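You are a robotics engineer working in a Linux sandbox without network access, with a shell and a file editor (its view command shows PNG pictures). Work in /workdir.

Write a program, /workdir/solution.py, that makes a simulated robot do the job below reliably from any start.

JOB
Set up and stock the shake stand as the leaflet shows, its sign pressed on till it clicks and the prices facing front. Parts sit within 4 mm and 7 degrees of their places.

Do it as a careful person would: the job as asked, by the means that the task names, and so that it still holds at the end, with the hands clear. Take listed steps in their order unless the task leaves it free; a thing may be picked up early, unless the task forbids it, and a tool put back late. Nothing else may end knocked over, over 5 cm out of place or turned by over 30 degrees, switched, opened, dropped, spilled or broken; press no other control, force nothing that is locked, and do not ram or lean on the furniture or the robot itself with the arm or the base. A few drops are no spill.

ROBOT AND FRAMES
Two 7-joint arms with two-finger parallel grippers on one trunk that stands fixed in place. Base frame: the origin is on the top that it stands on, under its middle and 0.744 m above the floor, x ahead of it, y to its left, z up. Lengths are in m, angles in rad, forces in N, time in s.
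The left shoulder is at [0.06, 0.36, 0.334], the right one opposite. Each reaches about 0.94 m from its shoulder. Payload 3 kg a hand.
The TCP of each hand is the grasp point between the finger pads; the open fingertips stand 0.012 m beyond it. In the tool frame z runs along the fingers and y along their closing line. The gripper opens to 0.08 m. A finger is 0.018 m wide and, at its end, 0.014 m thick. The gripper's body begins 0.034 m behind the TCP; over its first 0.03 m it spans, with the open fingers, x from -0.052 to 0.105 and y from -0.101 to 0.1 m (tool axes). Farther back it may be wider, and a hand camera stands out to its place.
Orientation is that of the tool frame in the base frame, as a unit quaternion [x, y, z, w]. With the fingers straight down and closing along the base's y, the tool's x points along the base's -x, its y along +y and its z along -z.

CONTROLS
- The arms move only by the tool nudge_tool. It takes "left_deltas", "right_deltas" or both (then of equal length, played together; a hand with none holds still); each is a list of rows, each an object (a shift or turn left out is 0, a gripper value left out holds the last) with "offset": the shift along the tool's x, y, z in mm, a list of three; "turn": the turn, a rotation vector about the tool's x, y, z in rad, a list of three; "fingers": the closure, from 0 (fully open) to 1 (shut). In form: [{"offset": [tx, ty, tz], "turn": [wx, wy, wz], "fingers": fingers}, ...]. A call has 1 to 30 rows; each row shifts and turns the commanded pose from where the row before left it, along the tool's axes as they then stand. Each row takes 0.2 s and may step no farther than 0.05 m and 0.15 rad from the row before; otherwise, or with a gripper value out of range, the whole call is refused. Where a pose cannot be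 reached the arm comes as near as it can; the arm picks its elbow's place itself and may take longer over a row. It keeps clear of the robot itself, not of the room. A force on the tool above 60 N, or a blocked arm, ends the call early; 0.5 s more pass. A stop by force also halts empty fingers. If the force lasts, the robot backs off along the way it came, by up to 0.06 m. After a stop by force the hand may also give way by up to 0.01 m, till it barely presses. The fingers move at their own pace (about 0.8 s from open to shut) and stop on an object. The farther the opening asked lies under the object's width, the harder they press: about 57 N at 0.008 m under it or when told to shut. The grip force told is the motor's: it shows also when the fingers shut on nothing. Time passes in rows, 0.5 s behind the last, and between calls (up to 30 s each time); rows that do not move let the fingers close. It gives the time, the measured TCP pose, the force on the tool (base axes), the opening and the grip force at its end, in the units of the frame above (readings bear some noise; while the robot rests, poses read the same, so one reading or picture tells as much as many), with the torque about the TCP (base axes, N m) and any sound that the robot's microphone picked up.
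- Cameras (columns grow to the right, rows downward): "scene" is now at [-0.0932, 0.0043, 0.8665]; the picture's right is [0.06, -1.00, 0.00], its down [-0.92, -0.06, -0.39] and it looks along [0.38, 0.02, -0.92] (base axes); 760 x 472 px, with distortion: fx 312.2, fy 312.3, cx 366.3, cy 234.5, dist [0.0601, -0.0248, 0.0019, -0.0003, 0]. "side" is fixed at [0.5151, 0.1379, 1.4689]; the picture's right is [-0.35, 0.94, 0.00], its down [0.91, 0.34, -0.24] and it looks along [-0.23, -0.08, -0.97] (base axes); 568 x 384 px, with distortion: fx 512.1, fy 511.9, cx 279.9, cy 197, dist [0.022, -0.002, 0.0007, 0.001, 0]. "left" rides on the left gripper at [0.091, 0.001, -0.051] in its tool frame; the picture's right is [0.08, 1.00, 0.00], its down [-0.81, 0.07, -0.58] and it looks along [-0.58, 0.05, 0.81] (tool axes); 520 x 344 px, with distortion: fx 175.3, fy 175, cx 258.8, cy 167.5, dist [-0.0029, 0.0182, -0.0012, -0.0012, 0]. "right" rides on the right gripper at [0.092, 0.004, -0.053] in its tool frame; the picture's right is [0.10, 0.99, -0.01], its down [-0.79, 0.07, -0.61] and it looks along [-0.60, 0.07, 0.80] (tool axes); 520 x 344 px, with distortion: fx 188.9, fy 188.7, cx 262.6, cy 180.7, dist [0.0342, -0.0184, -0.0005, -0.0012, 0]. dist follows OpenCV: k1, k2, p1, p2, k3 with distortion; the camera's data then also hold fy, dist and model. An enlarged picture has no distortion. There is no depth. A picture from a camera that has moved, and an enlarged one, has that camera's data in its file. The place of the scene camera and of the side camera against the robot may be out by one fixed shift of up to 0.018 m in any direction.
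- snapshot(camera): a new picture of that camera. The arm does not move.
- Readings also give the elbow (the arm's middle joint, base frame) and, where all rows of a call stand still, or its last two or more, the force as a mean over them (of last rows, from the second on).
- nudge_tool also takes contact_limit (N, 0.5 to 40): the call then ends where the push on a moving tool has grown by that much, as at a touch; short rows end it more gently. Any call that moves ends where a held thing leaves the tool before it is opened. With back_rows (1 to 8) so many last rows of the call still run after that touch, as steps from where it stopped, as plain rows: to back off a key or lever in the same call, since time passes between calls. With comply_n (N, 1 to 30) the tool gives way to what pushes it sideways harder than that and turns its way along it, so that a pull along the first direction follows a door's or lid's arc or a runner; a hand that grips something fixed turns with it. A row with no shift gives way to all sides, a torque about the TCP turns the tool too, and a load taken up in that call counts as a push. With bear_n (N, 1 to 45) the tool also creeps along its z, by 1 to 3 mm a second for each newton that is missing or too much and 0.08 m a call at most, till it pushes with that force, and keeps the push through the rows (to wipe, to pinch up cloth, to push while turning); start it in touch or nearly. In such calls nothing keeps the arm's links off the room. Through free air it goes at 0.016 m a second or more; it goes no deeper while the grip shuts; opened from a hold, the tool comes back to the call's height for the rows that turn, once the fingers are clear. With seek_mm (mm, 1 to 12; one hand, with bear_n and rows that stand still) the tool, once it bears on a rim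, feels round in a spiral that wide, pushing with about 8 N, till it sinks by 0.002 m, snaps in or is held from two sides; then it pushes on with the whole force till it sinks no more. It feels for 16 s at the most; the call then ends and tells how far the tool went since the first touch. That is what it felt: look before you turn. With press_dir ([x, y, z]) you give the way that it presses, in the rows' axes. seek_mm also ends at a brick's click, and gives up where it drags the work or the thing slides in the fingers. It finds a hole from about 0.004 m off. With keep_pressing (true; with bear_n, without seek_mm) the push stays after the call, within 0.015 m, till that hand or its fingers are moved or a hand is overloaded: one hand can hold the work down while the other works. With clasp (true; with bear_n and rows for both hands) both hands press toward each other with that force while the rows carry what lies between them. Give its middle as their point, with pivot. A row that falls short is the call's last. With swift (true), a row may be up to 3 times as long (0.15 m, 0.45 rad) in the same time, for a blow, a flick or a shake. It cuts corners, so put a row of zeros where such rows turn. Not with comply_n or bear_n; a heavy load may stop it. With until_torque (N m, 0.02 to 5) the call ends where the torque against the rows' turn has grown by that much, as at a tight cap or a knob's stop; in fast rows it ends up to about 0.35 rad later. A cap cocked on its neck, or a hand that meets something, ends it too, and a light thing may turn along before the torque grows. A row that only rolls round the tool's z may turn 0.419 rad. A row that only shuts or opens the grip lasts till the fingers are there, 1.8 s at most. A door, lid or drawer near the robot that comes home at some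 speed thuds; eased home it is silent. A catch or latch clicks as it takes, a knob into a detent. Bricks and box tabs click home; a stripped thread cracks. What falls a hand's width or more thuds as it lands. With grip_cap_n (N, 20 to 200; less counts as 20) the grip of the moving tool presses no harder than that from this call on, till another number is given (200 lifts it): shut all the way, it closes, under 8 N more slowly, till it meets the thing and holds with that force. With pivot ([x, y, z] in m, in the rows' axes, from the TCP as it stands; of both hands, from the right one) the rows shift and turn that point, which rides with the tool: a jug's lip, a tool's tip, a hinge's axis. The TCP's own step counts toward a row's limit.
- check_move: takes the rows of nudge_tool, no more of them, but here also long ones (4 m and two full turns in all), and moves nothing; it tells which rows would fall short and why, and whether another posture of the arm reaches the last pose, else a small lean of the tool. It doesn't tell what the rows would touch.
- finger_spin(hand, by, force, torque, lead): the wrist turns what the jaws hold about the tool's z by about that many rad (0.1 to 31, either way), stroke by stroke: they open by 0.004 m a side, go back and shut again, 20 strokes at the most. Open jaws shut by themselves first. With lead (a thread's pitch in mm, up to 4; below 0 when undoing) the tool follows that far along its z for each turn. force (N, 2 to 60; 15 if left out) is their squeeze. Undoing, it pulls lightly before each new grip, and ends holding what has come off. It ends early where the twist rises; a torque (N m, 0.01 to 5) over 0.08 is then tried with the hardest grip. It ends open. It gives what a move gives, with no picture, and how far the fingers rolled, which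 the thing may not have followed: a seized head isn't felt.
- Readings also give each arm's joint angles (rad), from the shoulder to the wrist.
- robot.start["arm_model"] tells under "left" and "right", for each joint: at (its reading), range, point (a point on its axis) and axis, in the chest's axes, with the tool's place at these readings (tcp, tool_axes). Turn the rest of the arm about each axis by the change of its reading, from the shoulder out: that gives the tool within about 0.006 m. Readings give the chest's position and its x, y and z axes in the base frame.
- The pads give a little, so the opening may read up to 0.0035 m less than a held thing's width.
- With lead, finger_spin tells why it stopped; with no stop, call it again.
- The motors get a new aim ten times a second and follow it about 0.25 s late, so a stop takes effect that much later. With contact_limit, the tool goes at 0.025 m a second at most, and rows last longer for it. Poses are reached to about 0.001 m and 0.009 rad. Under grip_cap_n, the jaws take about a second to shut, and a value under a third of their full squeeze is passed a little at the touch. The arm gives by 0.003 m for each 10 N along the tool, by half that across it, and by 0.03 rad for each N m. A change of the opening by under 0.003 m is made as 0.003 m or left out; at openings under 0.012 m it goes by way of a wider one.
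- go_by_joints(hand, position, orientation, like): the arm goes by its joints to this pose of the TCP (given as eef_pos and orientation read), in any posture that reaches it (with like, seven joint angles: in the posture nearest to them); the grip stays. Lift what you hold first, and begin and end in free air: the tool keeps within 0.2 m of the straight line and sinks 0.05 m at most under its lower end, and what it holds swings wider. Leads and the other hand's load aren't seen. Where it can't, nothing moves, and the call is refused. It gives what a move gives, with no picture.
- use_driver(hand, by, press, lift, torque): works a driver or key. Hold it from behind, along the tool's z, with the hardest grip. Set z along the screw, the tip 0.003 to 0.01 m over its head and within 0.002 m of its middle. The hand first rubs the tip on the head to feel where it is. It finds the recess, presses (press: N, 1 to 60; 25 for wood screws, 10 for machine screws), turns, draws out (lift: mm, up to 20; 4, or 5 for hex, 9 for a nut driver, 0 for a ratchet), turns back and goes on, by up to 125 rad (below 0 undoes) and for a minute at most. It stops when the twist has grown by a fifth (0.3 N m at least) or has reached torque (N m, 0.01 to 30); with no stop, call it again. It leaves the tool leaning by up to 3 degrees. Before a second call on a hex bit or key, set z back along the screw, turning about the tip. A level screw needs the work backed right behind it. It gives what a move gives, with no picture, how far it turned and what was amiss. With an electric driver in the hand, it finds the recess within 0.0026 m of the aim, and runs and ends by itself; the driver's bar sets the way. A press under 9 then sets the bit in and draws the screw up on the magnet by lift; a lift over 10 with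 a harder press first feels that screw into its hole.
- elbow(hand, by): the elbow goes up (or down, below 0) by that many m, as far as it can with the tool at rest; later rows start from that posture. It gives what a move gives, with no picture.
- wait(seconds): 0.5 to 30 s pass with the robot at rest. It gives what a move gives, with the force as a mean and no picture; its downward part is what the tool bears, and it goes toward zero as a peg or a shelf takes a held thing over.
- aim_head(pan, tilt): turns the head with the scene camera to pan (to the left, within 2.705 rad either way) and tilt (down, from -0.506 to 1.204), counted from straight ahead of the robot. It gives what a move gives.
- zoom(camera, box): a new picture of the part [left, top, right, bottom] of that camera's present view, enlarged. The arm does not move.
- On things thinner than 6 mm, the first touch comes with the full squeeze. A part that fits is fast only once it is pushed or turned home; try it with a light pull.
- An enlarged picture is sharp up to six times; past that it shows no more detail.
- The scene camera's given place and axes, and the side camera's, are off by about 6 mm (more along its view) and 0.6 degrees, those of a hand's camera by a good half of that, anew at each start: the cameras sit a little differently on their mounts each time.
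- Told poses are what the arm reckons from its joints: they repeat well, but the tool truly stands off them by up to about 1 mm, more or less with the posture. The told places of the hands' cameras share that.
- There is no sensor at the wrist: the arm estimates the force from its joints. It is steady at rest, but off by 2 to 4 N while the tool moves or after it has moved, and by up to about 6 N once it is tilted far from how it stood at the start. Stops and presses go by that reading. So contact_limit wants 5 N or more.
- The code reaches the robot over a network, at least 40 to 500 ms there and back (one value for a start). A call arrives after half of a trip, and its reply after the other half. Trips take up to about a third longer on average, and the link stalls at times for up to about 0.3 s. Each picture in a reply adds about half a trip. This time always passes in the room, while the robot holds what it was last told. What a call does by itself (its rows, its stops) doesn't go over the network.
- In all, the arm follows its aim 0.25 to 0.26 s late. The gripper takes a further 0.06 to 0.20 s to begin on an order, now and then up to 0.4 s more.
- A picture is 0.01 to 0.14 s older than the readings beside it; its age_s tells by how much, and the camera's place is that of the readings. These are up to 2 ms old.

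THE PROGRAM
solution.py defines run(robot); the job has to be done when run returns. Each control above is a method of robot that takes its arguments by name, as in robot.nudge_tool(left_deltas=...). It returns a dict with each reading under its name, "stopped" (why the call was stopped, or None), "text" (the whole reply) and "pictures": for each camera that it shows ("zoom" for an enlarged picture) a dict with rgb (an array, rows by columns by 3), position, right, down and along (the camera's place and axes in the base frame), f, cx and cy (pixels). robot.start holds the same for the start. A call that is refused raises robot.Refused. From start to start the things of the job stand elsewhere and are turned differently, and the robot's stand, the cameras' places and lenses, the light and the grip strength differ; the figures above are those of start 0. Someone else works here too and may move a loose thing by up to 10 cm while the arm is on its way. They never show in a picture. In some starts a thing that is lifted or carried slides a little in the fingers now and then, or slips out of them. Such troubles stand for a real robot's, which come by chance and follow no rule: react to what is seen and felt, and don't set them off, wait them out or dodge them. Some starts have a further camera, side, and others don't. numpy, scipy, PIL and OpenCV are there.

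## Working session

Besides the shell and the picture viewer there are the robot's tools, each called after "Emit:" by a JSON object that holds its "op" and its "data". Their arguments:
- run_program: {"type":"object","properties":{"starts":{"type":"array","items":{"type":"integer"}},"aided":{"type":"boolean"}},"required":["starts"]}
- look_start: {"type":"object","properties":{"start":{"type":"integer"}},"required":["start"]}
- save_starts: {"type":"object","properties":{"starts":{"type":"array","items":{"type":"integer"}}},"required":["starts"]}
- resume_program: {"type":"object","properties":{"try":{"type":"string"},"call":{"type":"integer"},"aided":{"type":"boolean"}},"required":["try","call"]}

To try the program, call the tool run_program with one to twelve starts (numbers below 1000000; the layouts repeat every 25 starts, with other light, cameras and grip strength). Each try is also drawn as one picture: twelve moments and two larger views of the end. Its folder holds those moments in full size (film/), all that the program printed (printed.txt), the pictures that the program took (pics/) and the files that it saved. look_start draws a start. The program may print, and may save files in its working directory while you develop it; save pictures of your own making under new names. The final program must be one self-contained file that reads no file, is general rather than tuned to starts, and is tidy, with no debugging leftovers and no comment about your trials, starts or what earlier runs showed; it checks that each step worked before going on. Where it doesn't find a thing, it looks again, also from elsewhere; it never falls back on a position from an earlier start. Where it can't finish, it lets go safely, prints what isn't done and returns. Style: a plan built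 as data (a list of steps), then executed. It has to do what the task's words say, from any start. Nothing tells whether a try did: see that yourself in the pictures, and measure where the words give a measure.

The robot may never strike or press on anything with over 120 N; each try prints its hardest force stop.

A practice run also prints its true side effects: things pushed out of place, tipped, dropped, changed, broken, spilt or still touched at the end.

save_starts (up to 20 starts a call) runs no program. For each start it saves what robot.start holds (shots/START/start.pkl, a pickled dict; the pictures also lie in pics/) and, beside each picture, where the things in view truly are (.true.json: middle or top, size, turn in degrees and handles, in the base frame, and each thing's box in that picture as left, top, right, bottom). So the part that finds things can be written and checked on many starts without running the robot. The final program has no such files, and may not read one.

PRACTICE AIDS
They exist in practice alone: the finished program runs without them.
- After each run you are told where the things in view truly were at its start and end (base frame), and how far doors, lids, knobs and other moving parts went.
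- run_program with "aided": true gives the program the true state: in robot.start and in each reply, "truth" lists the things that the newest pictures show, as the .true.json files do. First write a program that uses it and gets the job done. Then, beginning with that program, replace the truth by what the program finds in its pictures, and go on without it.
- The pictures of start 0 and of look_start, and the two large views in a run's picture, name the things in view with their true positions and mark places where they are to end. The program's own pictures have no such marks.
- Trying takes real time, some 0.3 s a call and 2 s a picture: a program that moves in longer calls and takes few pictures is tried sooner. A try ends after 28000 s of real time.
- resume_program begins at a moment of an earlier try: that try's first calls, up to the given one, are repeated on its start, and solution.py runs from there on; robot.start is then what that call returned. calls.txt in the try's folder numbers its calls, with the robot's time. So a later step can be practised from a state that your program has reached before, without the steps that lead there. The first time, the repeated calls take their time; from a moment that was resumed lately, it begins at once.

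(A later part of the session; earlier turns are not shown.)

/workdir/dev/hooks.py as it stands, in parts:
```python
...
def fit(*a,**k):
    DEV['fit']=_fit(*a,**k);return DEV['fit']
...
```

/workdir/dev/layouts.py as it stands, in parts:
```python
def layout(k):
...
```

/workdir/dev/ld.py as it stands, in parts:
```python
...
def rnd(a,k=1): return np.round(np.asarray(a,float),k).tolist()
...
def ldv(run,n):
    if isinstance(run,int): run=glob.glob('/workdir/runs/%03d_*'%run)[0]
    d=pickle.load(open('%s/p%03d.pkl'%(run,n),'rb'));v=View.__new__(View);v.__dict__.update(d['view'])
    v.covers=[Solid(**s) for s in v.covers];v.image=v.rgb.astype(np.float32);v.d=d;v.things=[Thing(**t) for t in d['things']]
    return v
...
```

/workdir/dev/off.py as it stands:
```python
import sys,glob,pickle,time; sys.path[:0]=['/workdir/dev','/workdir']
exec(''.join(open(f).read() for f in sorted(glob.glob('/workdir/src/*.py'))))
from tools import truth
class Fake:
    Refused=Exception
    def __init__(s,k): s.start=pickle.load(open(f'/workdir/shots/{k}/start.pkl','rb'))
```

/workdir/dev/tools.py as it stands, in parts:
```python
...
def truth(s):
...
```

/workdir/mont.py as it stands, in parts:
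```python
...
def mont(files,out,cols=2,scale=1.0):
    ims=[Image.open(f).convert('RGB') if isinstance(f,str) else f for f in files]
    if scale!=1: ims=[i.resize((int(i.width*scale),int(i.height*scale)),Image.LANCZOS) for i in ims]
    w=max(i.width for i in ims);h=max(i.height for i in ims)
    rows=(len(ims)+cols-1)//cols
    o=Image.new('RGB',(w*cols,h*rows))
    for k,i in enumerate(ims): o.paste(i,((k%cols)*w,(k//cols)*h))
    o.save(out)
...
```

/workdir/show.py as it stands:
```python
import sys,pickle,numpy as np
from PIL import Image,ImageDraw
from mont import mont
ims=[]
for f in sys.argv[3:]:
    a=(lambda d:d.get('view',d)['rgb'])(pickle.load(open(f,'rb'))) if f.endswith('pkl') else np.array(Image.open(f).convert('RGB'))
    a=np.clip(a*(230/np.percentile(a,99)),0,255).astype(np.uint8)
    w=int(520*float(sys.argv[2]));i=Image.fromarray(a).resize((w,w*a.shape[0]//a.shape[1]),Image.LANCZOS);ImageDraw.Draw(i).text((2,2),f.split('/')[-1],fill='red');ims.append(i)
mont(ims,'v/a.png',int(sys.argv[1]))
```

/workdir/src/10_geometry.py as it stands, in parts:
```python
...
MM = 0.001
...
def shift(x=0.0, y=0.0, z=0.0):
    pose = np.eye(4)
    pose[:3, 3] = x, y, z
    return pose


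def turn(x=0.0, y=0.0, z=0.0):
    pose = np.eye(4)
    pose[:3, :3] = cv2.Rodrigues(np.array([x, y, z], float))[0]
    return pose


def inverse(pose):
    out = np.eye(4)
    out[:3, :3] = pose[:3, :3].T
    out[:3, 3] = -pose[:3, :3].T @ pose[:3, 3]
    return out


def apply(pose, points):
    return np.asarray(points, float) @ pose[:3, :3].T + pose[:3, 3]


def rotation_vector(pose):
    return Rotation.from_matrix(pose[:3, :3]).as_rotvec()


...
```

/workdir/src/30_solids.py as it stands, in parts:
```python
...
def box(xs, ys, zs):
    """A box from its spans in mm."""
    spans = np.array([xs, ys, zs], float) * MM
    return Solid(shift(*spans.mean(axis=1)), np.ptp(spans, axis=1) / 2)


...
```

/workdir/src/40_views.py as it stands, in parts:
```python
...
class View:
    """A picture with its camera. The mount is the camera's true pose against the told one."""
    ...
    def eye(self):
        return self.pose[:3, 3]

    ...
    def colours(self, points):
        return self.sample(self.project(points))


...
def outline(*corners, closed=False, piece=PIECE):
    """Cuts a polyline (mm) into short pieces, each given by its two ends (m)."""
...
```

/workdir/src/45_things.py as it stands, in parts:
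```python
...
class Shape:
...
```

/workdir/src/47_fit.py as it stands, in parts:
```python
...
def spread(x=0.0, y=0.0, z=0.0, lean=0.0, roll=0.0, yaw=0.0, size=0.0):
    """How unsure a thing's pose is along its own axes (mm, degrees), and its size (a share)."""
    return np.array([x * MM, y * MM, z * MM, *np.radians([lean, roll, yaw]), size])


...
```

```bash
cd /workdir && python show.py 2 1.5 runs/021_start105/p00[1-4].pkl && cat dev/tools.py mont.py
```

```text
import numpy as np, cv2, pickle
from PIL import Image
from scipy.spatial.transform import Rotation as Rot
def load(f): return pickle.load(open(f,'rb'))
def axes(p): return np.array([p['right'],p['down'],p['along']]).T
def proj(p,P):
    q=(np.asarray(P,float).reshape(-1,3)-p['position'])@axes(p)
    K=np.array([[p['f'],0,p['cx']],[0,p.get('fy',p['f']),p['cy']],[0,0,1]])
    x=q[:,0]/q[:,2];y=q[:,1]/q[:,2]
    if 'dist' in p:
        k1,k2,p1,p2,k3=p['dist'];r=x*x+y*y;g=1+k1*r+k2*r*r
        x,y=x*g+2*p1*x*y+p2*(r+2*x*x),y*g+p1*(r+2*y*y)+2*p2*x*y
    return np.c_[x*K[0,0]+K[0,2],y*K[1,1]+K[1,2]]
def rect(p,o,u,v,ur,vr,res=0.00025,grid=0.01,gain=1):
    us=np.arange(ur[0],ur[1],res);vs=np.arange(vr[0],vr[1],res)
    U,V=np.meshgrid(us,vs)
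    P=o+U[...,None]*u+V[...,None]*v
    uv=proj(p,P).reshape(*U.shape,2).astype(np.float32)
    im=cv2.remap(p['rgb'],uv[...,0],uv[...,1],cv2.INTER_CUBIC)
    im=np.clip(im*float(gain),0,255).astype(np.uint8)
    if grid:
        ov=im.copy()
        for g in np.arange(np.ceil(ur[0]/grid),ur[1]/grid):
            x=int(round((g*grid-ur[0])/res));cv2.line(ov,(x,0),(x,len(vs)),(255,255,0) if g%5 else (255,0,0),1)
        for g in np.arange(np.ceil(vr[0]/grid),vr[1]/grid):
            y=int(round((g*grid-vr[0])/res));cv2.line(ov,(0,y),(len(us),y),(255,255,0) if g%5 else (255,0,0),1)
        im=cv2.addWeighted(im,0.75,ov,0.25,0)
        for g in np.arange(np.ceil(ur[0]/grid),ur[1]/grid):
            if g%2==0: cv2.putText(im,str(int(round(g*grid*1000))),(int((g*grid-ur[0])/res)-8,12),0,0.4,(0,255,255))
        for g in np.arange(np.ceil(vr[0]/grid),vr[1]/grid):
            if g%2==0: cv2.putText(im,str(int(round(g*grid*1000))),(0,int((g*grid-vr[0])/res)+4),0,0.4,(0,255,255))
    return im
def pose(st,h): return np.array(st[h+'_eef_pos']),Rot.from_quat(st[h+'_orientation']).as_matrix()
def rotz(a): return Rot.from_rotvec([0,0,a]).as_matrix()
import json,glob
def truth(s):
    th={}
    for f in glob.glob(f'/workdir/shots/{s}/pics/*.true.json'):
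        for t in json.load(open(f))['things']:
            if 'size' in t: th[(t['name'],tuple(t['centre']))]=t
    out={}
    for k in sorted(th): out.setdefault(k[0].split()[-1],[]).append(th[k])
    return out
import sys
from PIL import Image
def mont(files,out,cols=2,scale=1.0):
    ims=[Image.open(f).convert('RGB') if isinstance(f,str) else f for f in files]
    if scale!=1: ims=[i.resize((int(i.width*scale),int(i.height*scale)),Image.LANCZOS) for i in ims]
    w=max(i.width for i in ims);h=max(i.height for i in ims)
    rows=(len(ims)+cols-1)//cols
    o=Image.new('RGB',(w*cols,h*rows))
    for k,i in enumerate(ims): o.paste(i,((k%cols)*w,(k//cols)*h))
    o.save(out)
if __name__=='__main__':
    mont(sys.argv[4:],sys.argv[1],int(sys.argv[2]),float(sys.argv[3]))
```

View /workdir/v/a.png

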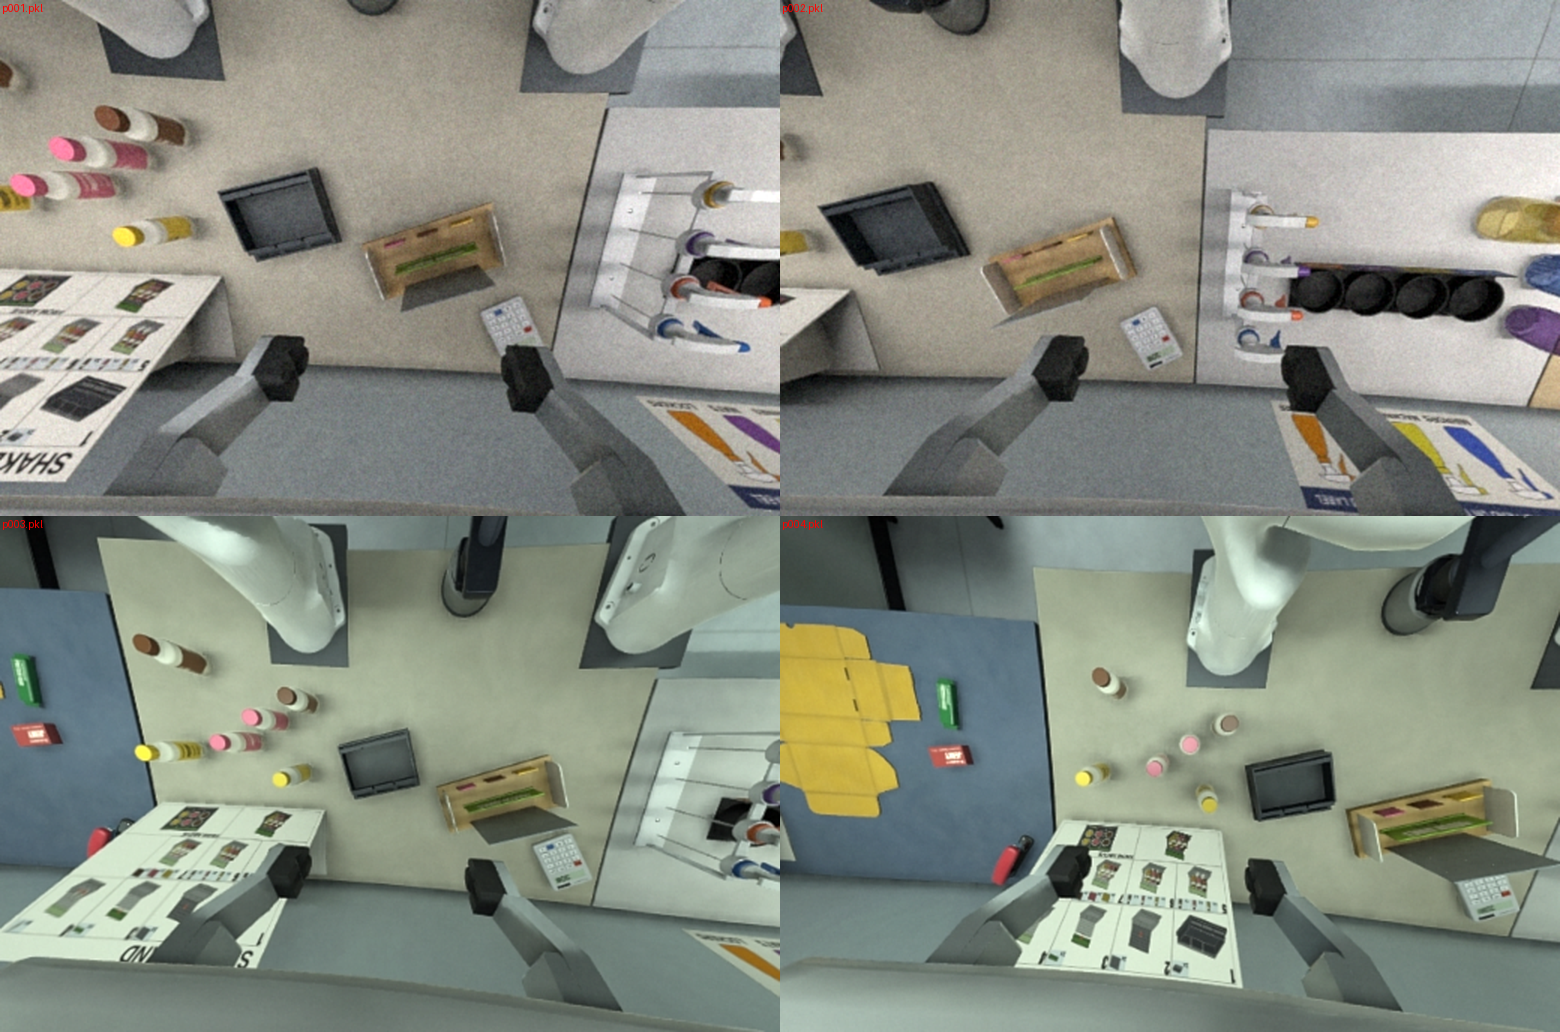

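```bash
cd /workdir && python show.py 3 1.0 runs/021_start101/p001.pkl runs/021_start102/p001.pkl runs/021_start103/p003.pkl runs/021_start104/p001.pkl runs/021_start106/p003.pkl runs/021_start107/p001.pkl runs/021_start108/p003.pkl runs/021_start109/p001.pkl runs/021_start110/p003.pkl runs/021_start111/p001.pkl runs/021_start111/p003.pkl runs/021_start102/p003.pkl
```

```text
(no output)
```

View /workdir/v/a.png

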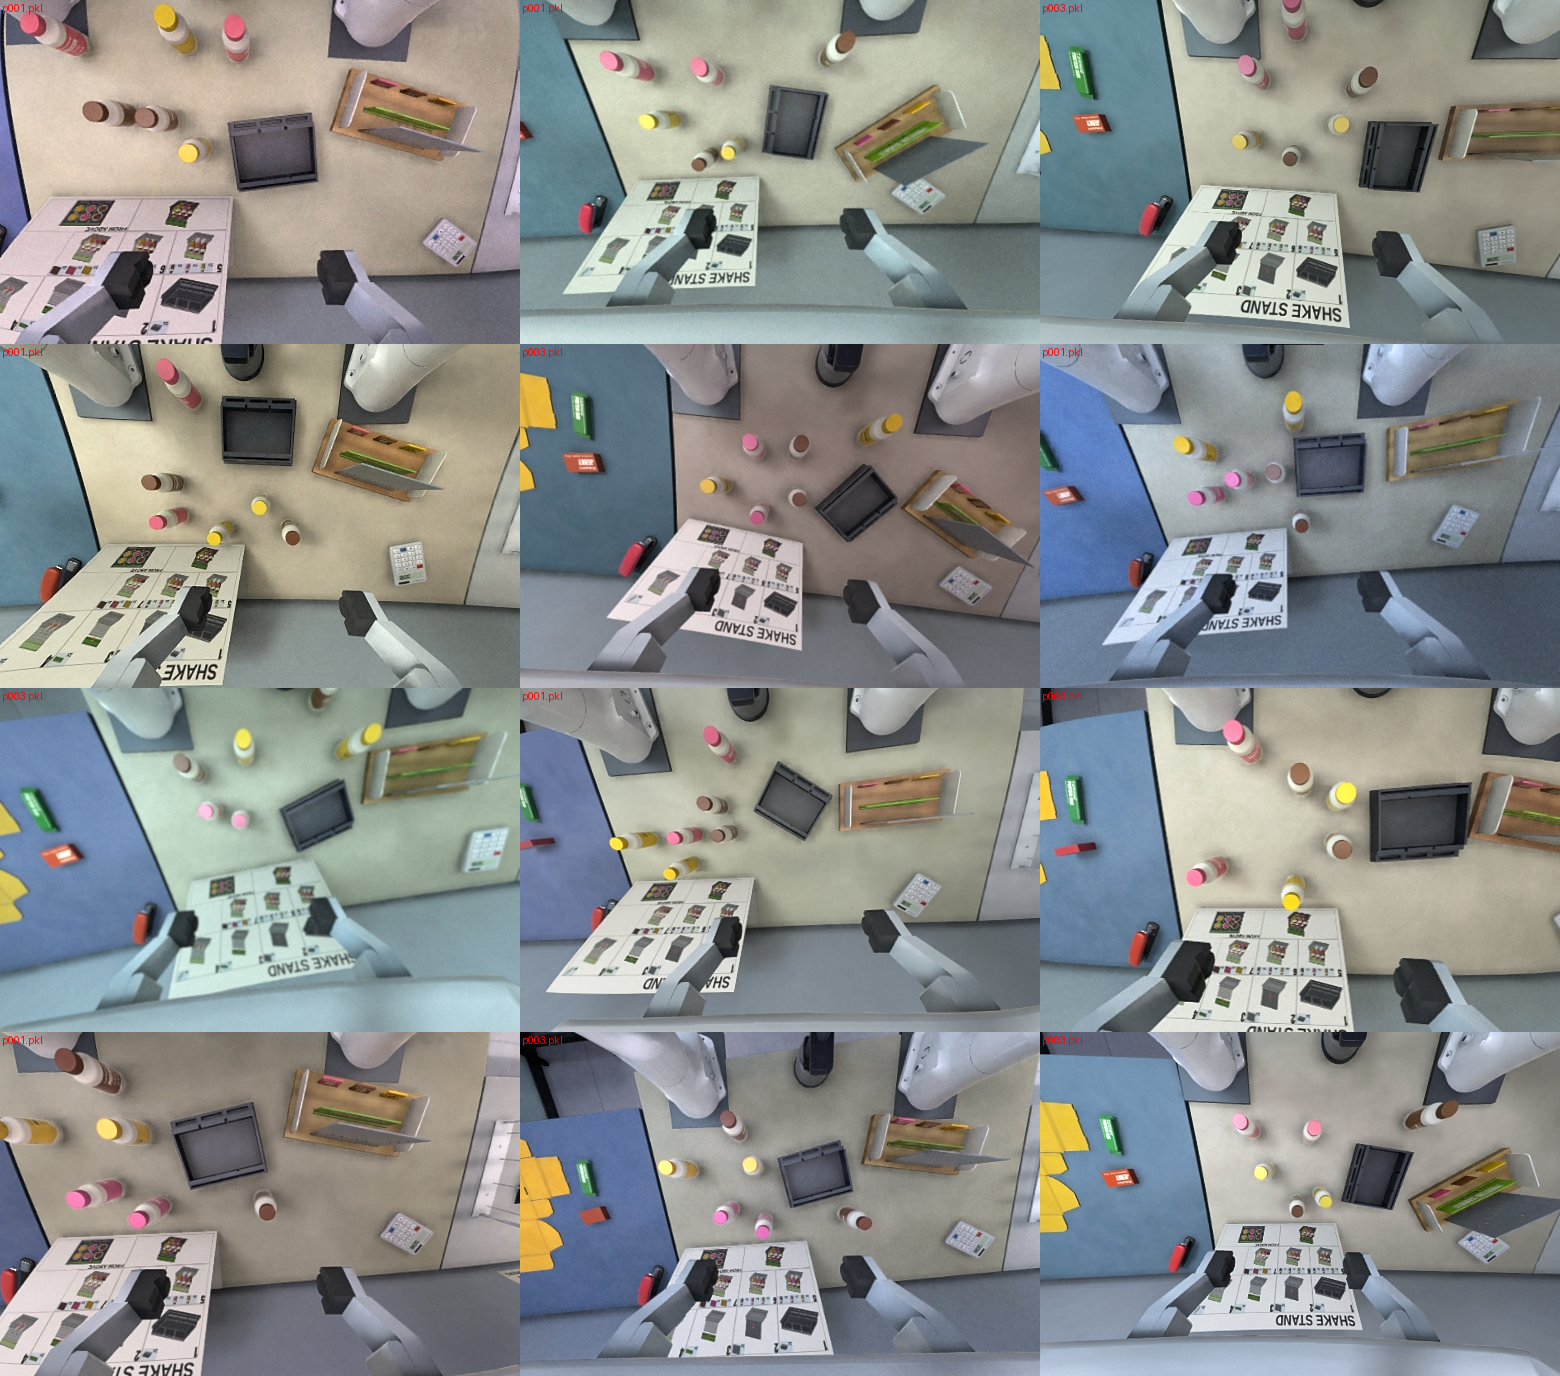

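```bash
cd /workdir && cat > dev/t12.py <<'E'
exec(open('/workdir/dev/ld.py').read())
ims=[]
for k,n in((101,3),(103,3),(110,3),(104,3)):
    v=ldv('/workdir/runs/021_start%d'%k,n)
    L=[t for t in v.d['truth'] if 'leaflet' in t['name']]
    print(L)
    if not L: continue
    L=L[0];w=L['size'][0];s=w/0.42
    P=shift(*L['centre'])@turn(z=np.radians(L['yaw']))@turn(x=-np.arctan2(L['size'][1],L['size'][2]))
    u,z=np.meshgrid(np.arange(-230,230,0.6),np.arange(185,-185,-0.6))
    im=v.colours(apply(P,np.stack([u,0*u,z],-1)*MM*s));im=np.clip(im*240/np.percentile(im,98),0,255).astype(np.uint8)
    for g in range(-200,201,50):
        cv2.line(im,(int((g+230)/0.6),0),(int((g+230)/0.6),1000),(255,0,0) if g==0 else (0,160,255),1);cv2.line(im,(0,int((185-g)/0.6)),(1000,int((185-g)/0.6)),(255,0,0) if g==0 else (0,160,255),1)
    ims.append(Image.fromarray(im))
mont(ims,'v/a.png',2)
E
python dev/t12.py
```

```text
[]
[]
[]
[]Traceback (most recent call last):
  File "/workdir/dev/t12.py", line 15, in <module>
    mont(ims,'v/a.png',2)
    ~~~~^^^^^^^^^^^^^^^^^
  File "/workdir/mont.py", line 6, in mont
    w=max(i.width for i in ims);h=max(i.height for i in ims)
ValueError: max() iterable argument is empty
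```

View /workdir/v/a.png

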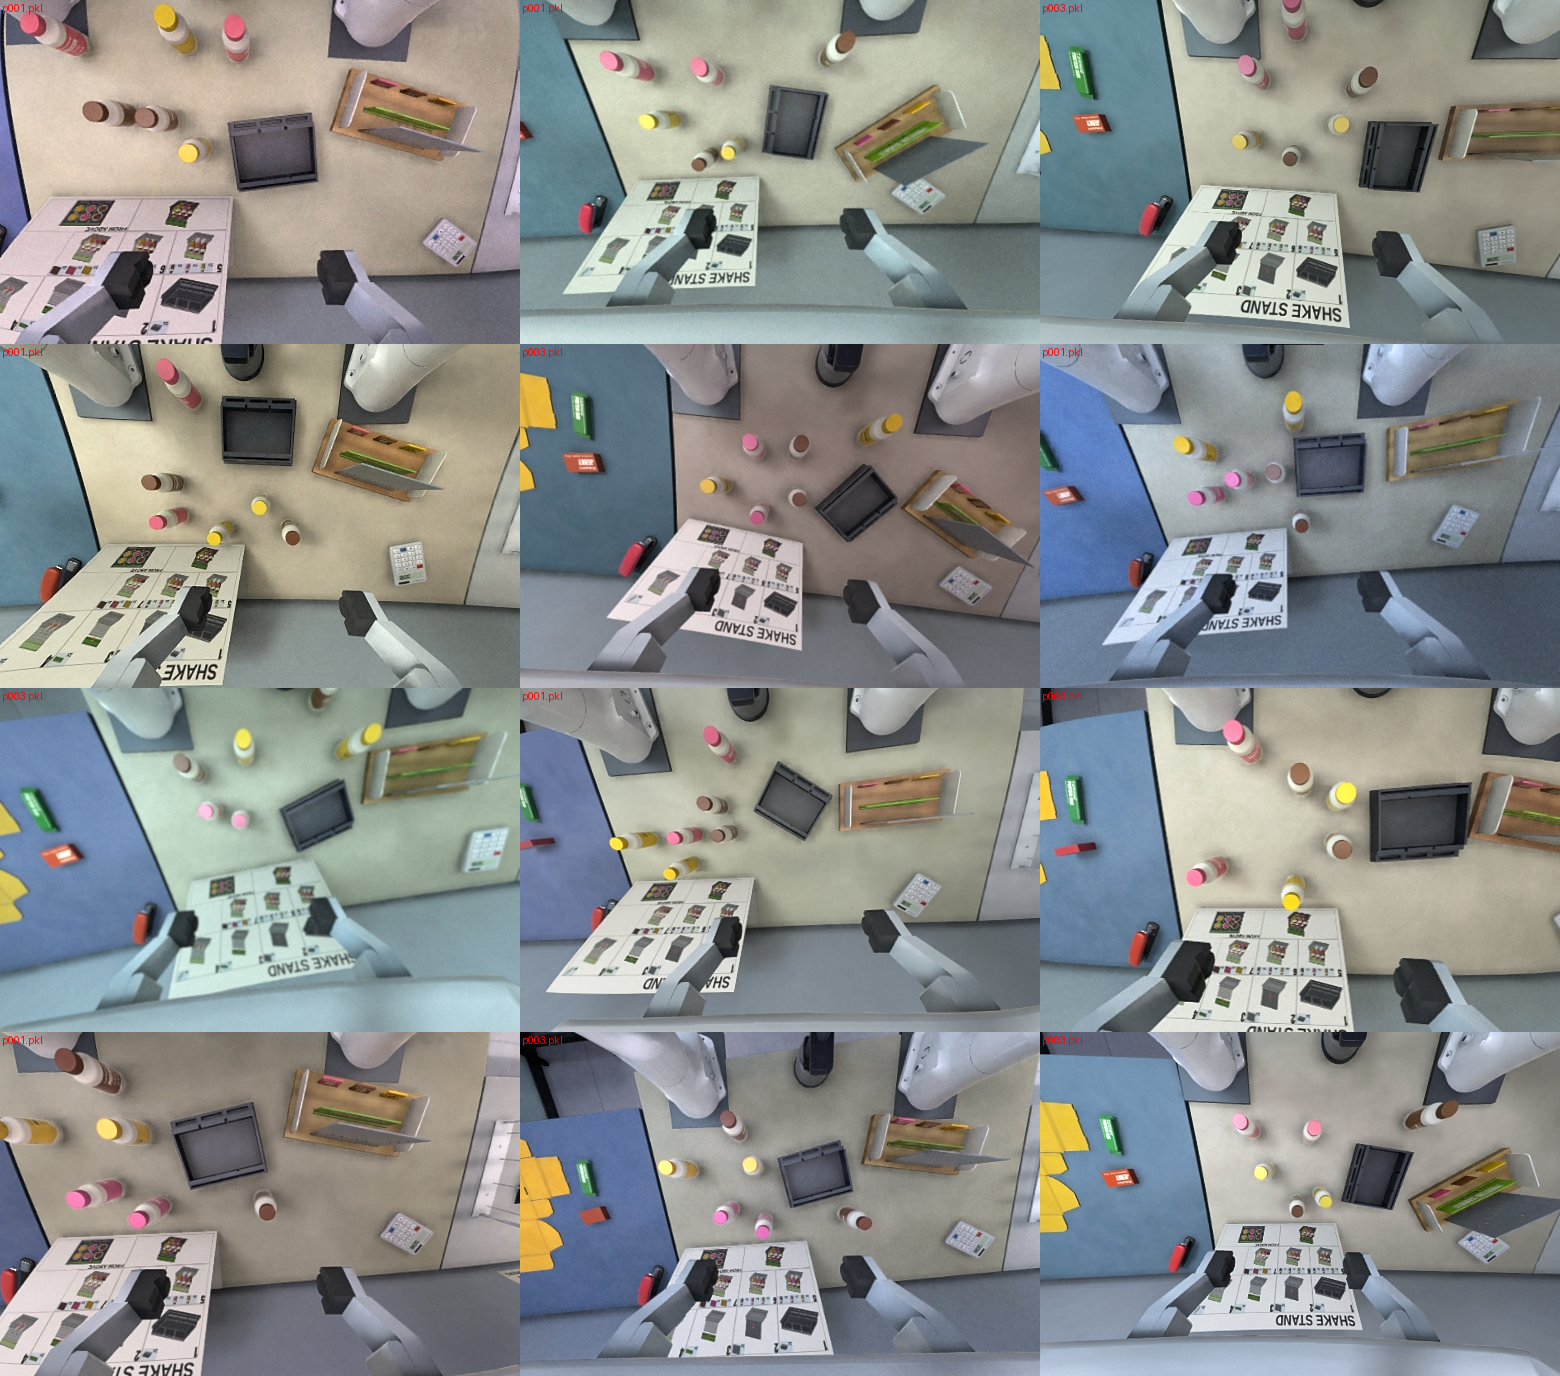

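```bash
cd /workdir && cat > dev/t12.py <<'E'
exec(open('/workdir/dev/ld.py').read())
ims=[]
for k in(3,29,10,36,2,27):
    L=truth(k).get('leaflet')
    if not L or len(ims)==2: continue
    v=View('scene',Fake(k).start['pictures']['scene'],np.eye(4))
    L=L[0];w=L['size'][0];s=w/0.42;print(k,L)
    P=shift(*L['centre'])@turn(z=np.radians(L['yaw']))@turn(x=-np.arctan2(L['size'][1],L['size'][2]))
    u,z=np.meshgrid(np.arange(-230,230,0.7),np.arange(185,-185,-0.7))
    im=v.colours(apply(P,np.stack([u,0*u,z],-1)*MM*s));im=np.clip(im*240/np.percentile(im,98),0,255).astype(np.uint8)
    ims.append(Image.fromarray(im))
mont(ims,'v/a.png',2)
E
python dev/t12.py; ls runs/*/ | grep -i leaf; ls runs/*/*leaf* 2>/dev/null
```

```text
3 {'name': 'stand leaflet', 'centre': [0.628, -0.252, 0.135], 'size': [0.454, 0.208, 0.287], 'yaw': -91.0, 'tilt': 0, 'foot_top_z': [-0.009, 0.278], 'box': [-74, 119, 189, 334]}
29 {'name': 'stand leaflet', 'centre': [0.631, -0.23, 0.136], 'size': [0.454, 0.208, 0.287], 'yaw': -89.0, 'tilt': 0, 'foot_top_z': [-0.007, 0.279], 'box': [-35, 25, 162, 300]}
leaf.png
leafa.png
leafb.png
leafc.png
leafd.png
runs/002_start0/leaf.png
runs/002_start0/leafa.png
runs/002_start0/leafb.png
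runs/002_start0/leafc.png
runs/002_start0/leafd.png
```

```bash
cd /workdir && cat > dev/t12.py <<'E'
exec(open('/workdir/dev/ld.py').read());exec(open('/workdir/dev/layouts.py').read())
ims=[]
for k,n in((103,3),(104,3)):
    v=ldv('/workdir/runs/021_start%d'%k,n)
    L=layout(k-100)['leaflet'];w=L['size'][0];s=w/0.42
    P=shift(*L['centre'])@turn(z=np.radians(L['yaw']))@turn(x=-np.arctan2(L['size'][1],L['size'][2]))
    u,z=np.meshgrid(np.arange(-230,230,0.6),np.arange(185,-185,-0.6))
    im=v.colours(apply(P,np.stack([u,0*u,z],-1)*MM*s));im=np.clip(im*240/np.percentile(im,98),0,255).astype(np.uint8)
    for g in range(-200,201,50):
        cv2.line(im,(int((g+230)/0.6),0),(int((g+230)/0.6),1000),(255,0,0) if g==0 else (0,160,255),1);cv2.line(im,(0,int((185-g)/0.6)),(1000,int((185-g)/0.6)),(255,0,0) if g==0 else (0,160,255),1)
    ims.append(Image.fromarray(im))
mont(ims,'v/a.png',2)
E
python dev/t12.py
```

```text
(no output)
```

View /workdir/v/a.png

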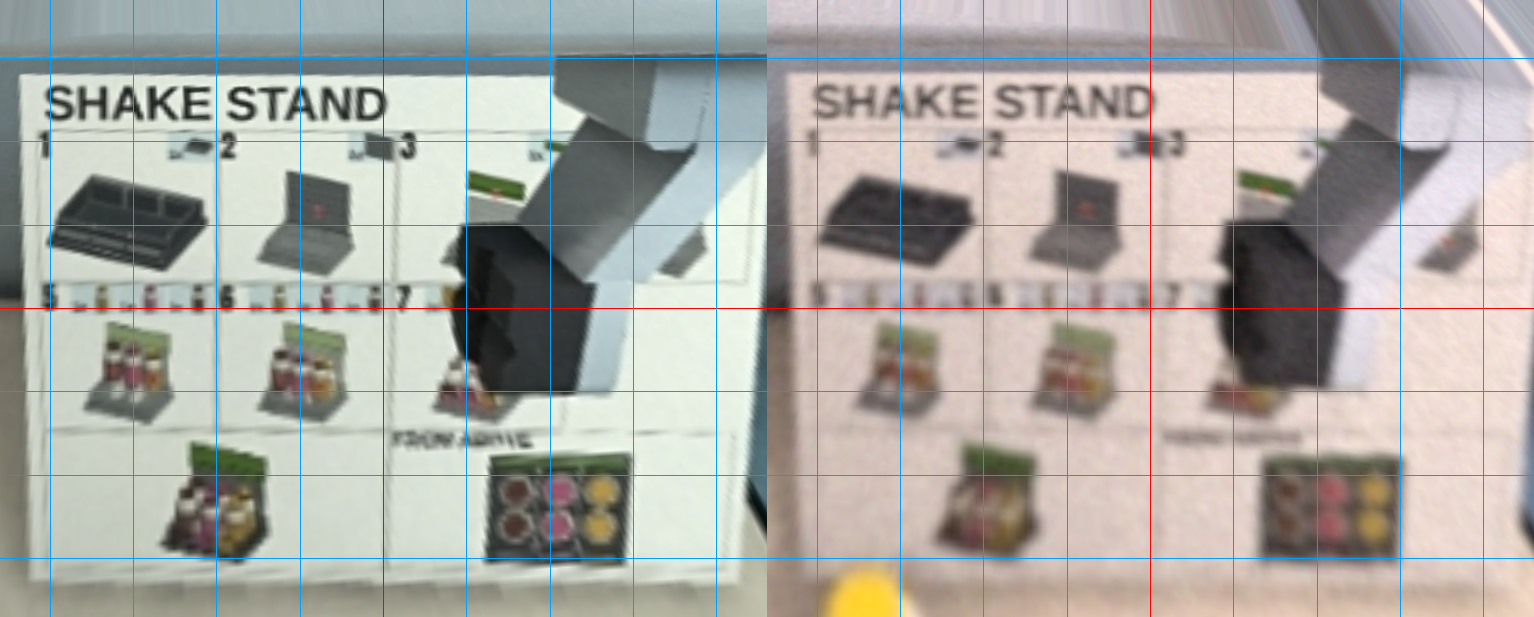

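```bash
cd /workdir && cat > dev/t12.py <<'E'
exec(open('/workdir/dev/ld.py').read());exec(open('/workdir/dev/layouts.py').read())
ims=[]
sh=Shape([box((-210,210),(0.5,1),(0,297))],outline((-210,0,0),(210,0,0),(210,0,297),(-210,0,297),closed=True,piece=15),297)
for k in(101,102,103,104,106,109,110,111):
    V=[ldv('/workdir/runs/021_start%d'%k,n) for n in(1,3,4)]
    L=layout(k-100)['leaflet'];w=L['size'][0];s=w/0.42
    P0=shift(*L['centre'][:2],L['foot_top_z'][0])@turn(z=np.radians(L['yaw']))
    P=P0@shift(y=-0.096*s)@turn(x=-np.radians(27))
    f=fit(V,sh,P,s,spread(4,4,4,2,0,1,0.01));d=inverse(P0)@f.pose
    print(k,round(f.share,2),rnd(f.scale/s,3),rnd(d[:3,3]/MM/s),rnd(np.degrees(rotation_vector(d))))
    u,z=np.meshgrid(np.arange(-20,230,0.33),np.arange(110,-10,-0.33))
    im=V[1].colours(apply(f.pose,np.stack([u,0*u,z],-1)*MM*f.scale));im=np.clip(im*240/np.percentile(im,98),0,255).astype(np.uint8)
    for g in range(0,201,20):
        cv2.line(im,(int((g+20)/0.33),0),(int((g+20)/0.33),1000),(255,0,0) if g%100==0 else (0,160,255),1);cv2.line(im,(0,int((110-g)/0.33)),(1000,int((110-g)/0.33)),(255,0,0) if g==0 else (0,160,255),1)
    if k in(101,103,110,111): ims.append(Image.fromarray(im))
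mont(ims,'v/a.png',2)
E
python dev/t12.py
```

```text
101 0.94 0.993 [4.6, -100.8, 6.9] [-30.6, -0.1, -0.4]
102 0.75 0.99 [2.4, -101.4, 12.5] [-30.1, -0.0, -0.1]
103 1.0 1.003 [-0.1, -97.8, 5.3] [-29.9, 0.0, 0.0]
104 0.93 1.001 [1.7, -97.2, 4.3] [-29.6, -0.1, -0.3]
106 0.94 0.993 [3.6, -102.0, 10.2] [-31.4, 0.0, 0.1]
109 0.97 1.004 [3.5, -94.6, 6.8] [-31.2, -0.3, -1.4]
110 0.94 1.001 [-1.1, -98.3, 9.1] [-29.0, 0.3, 1.3]
111 0.99 1.001 [3.5, -100.1, 7.0] [-29.0, -0.1, -0.5]
```

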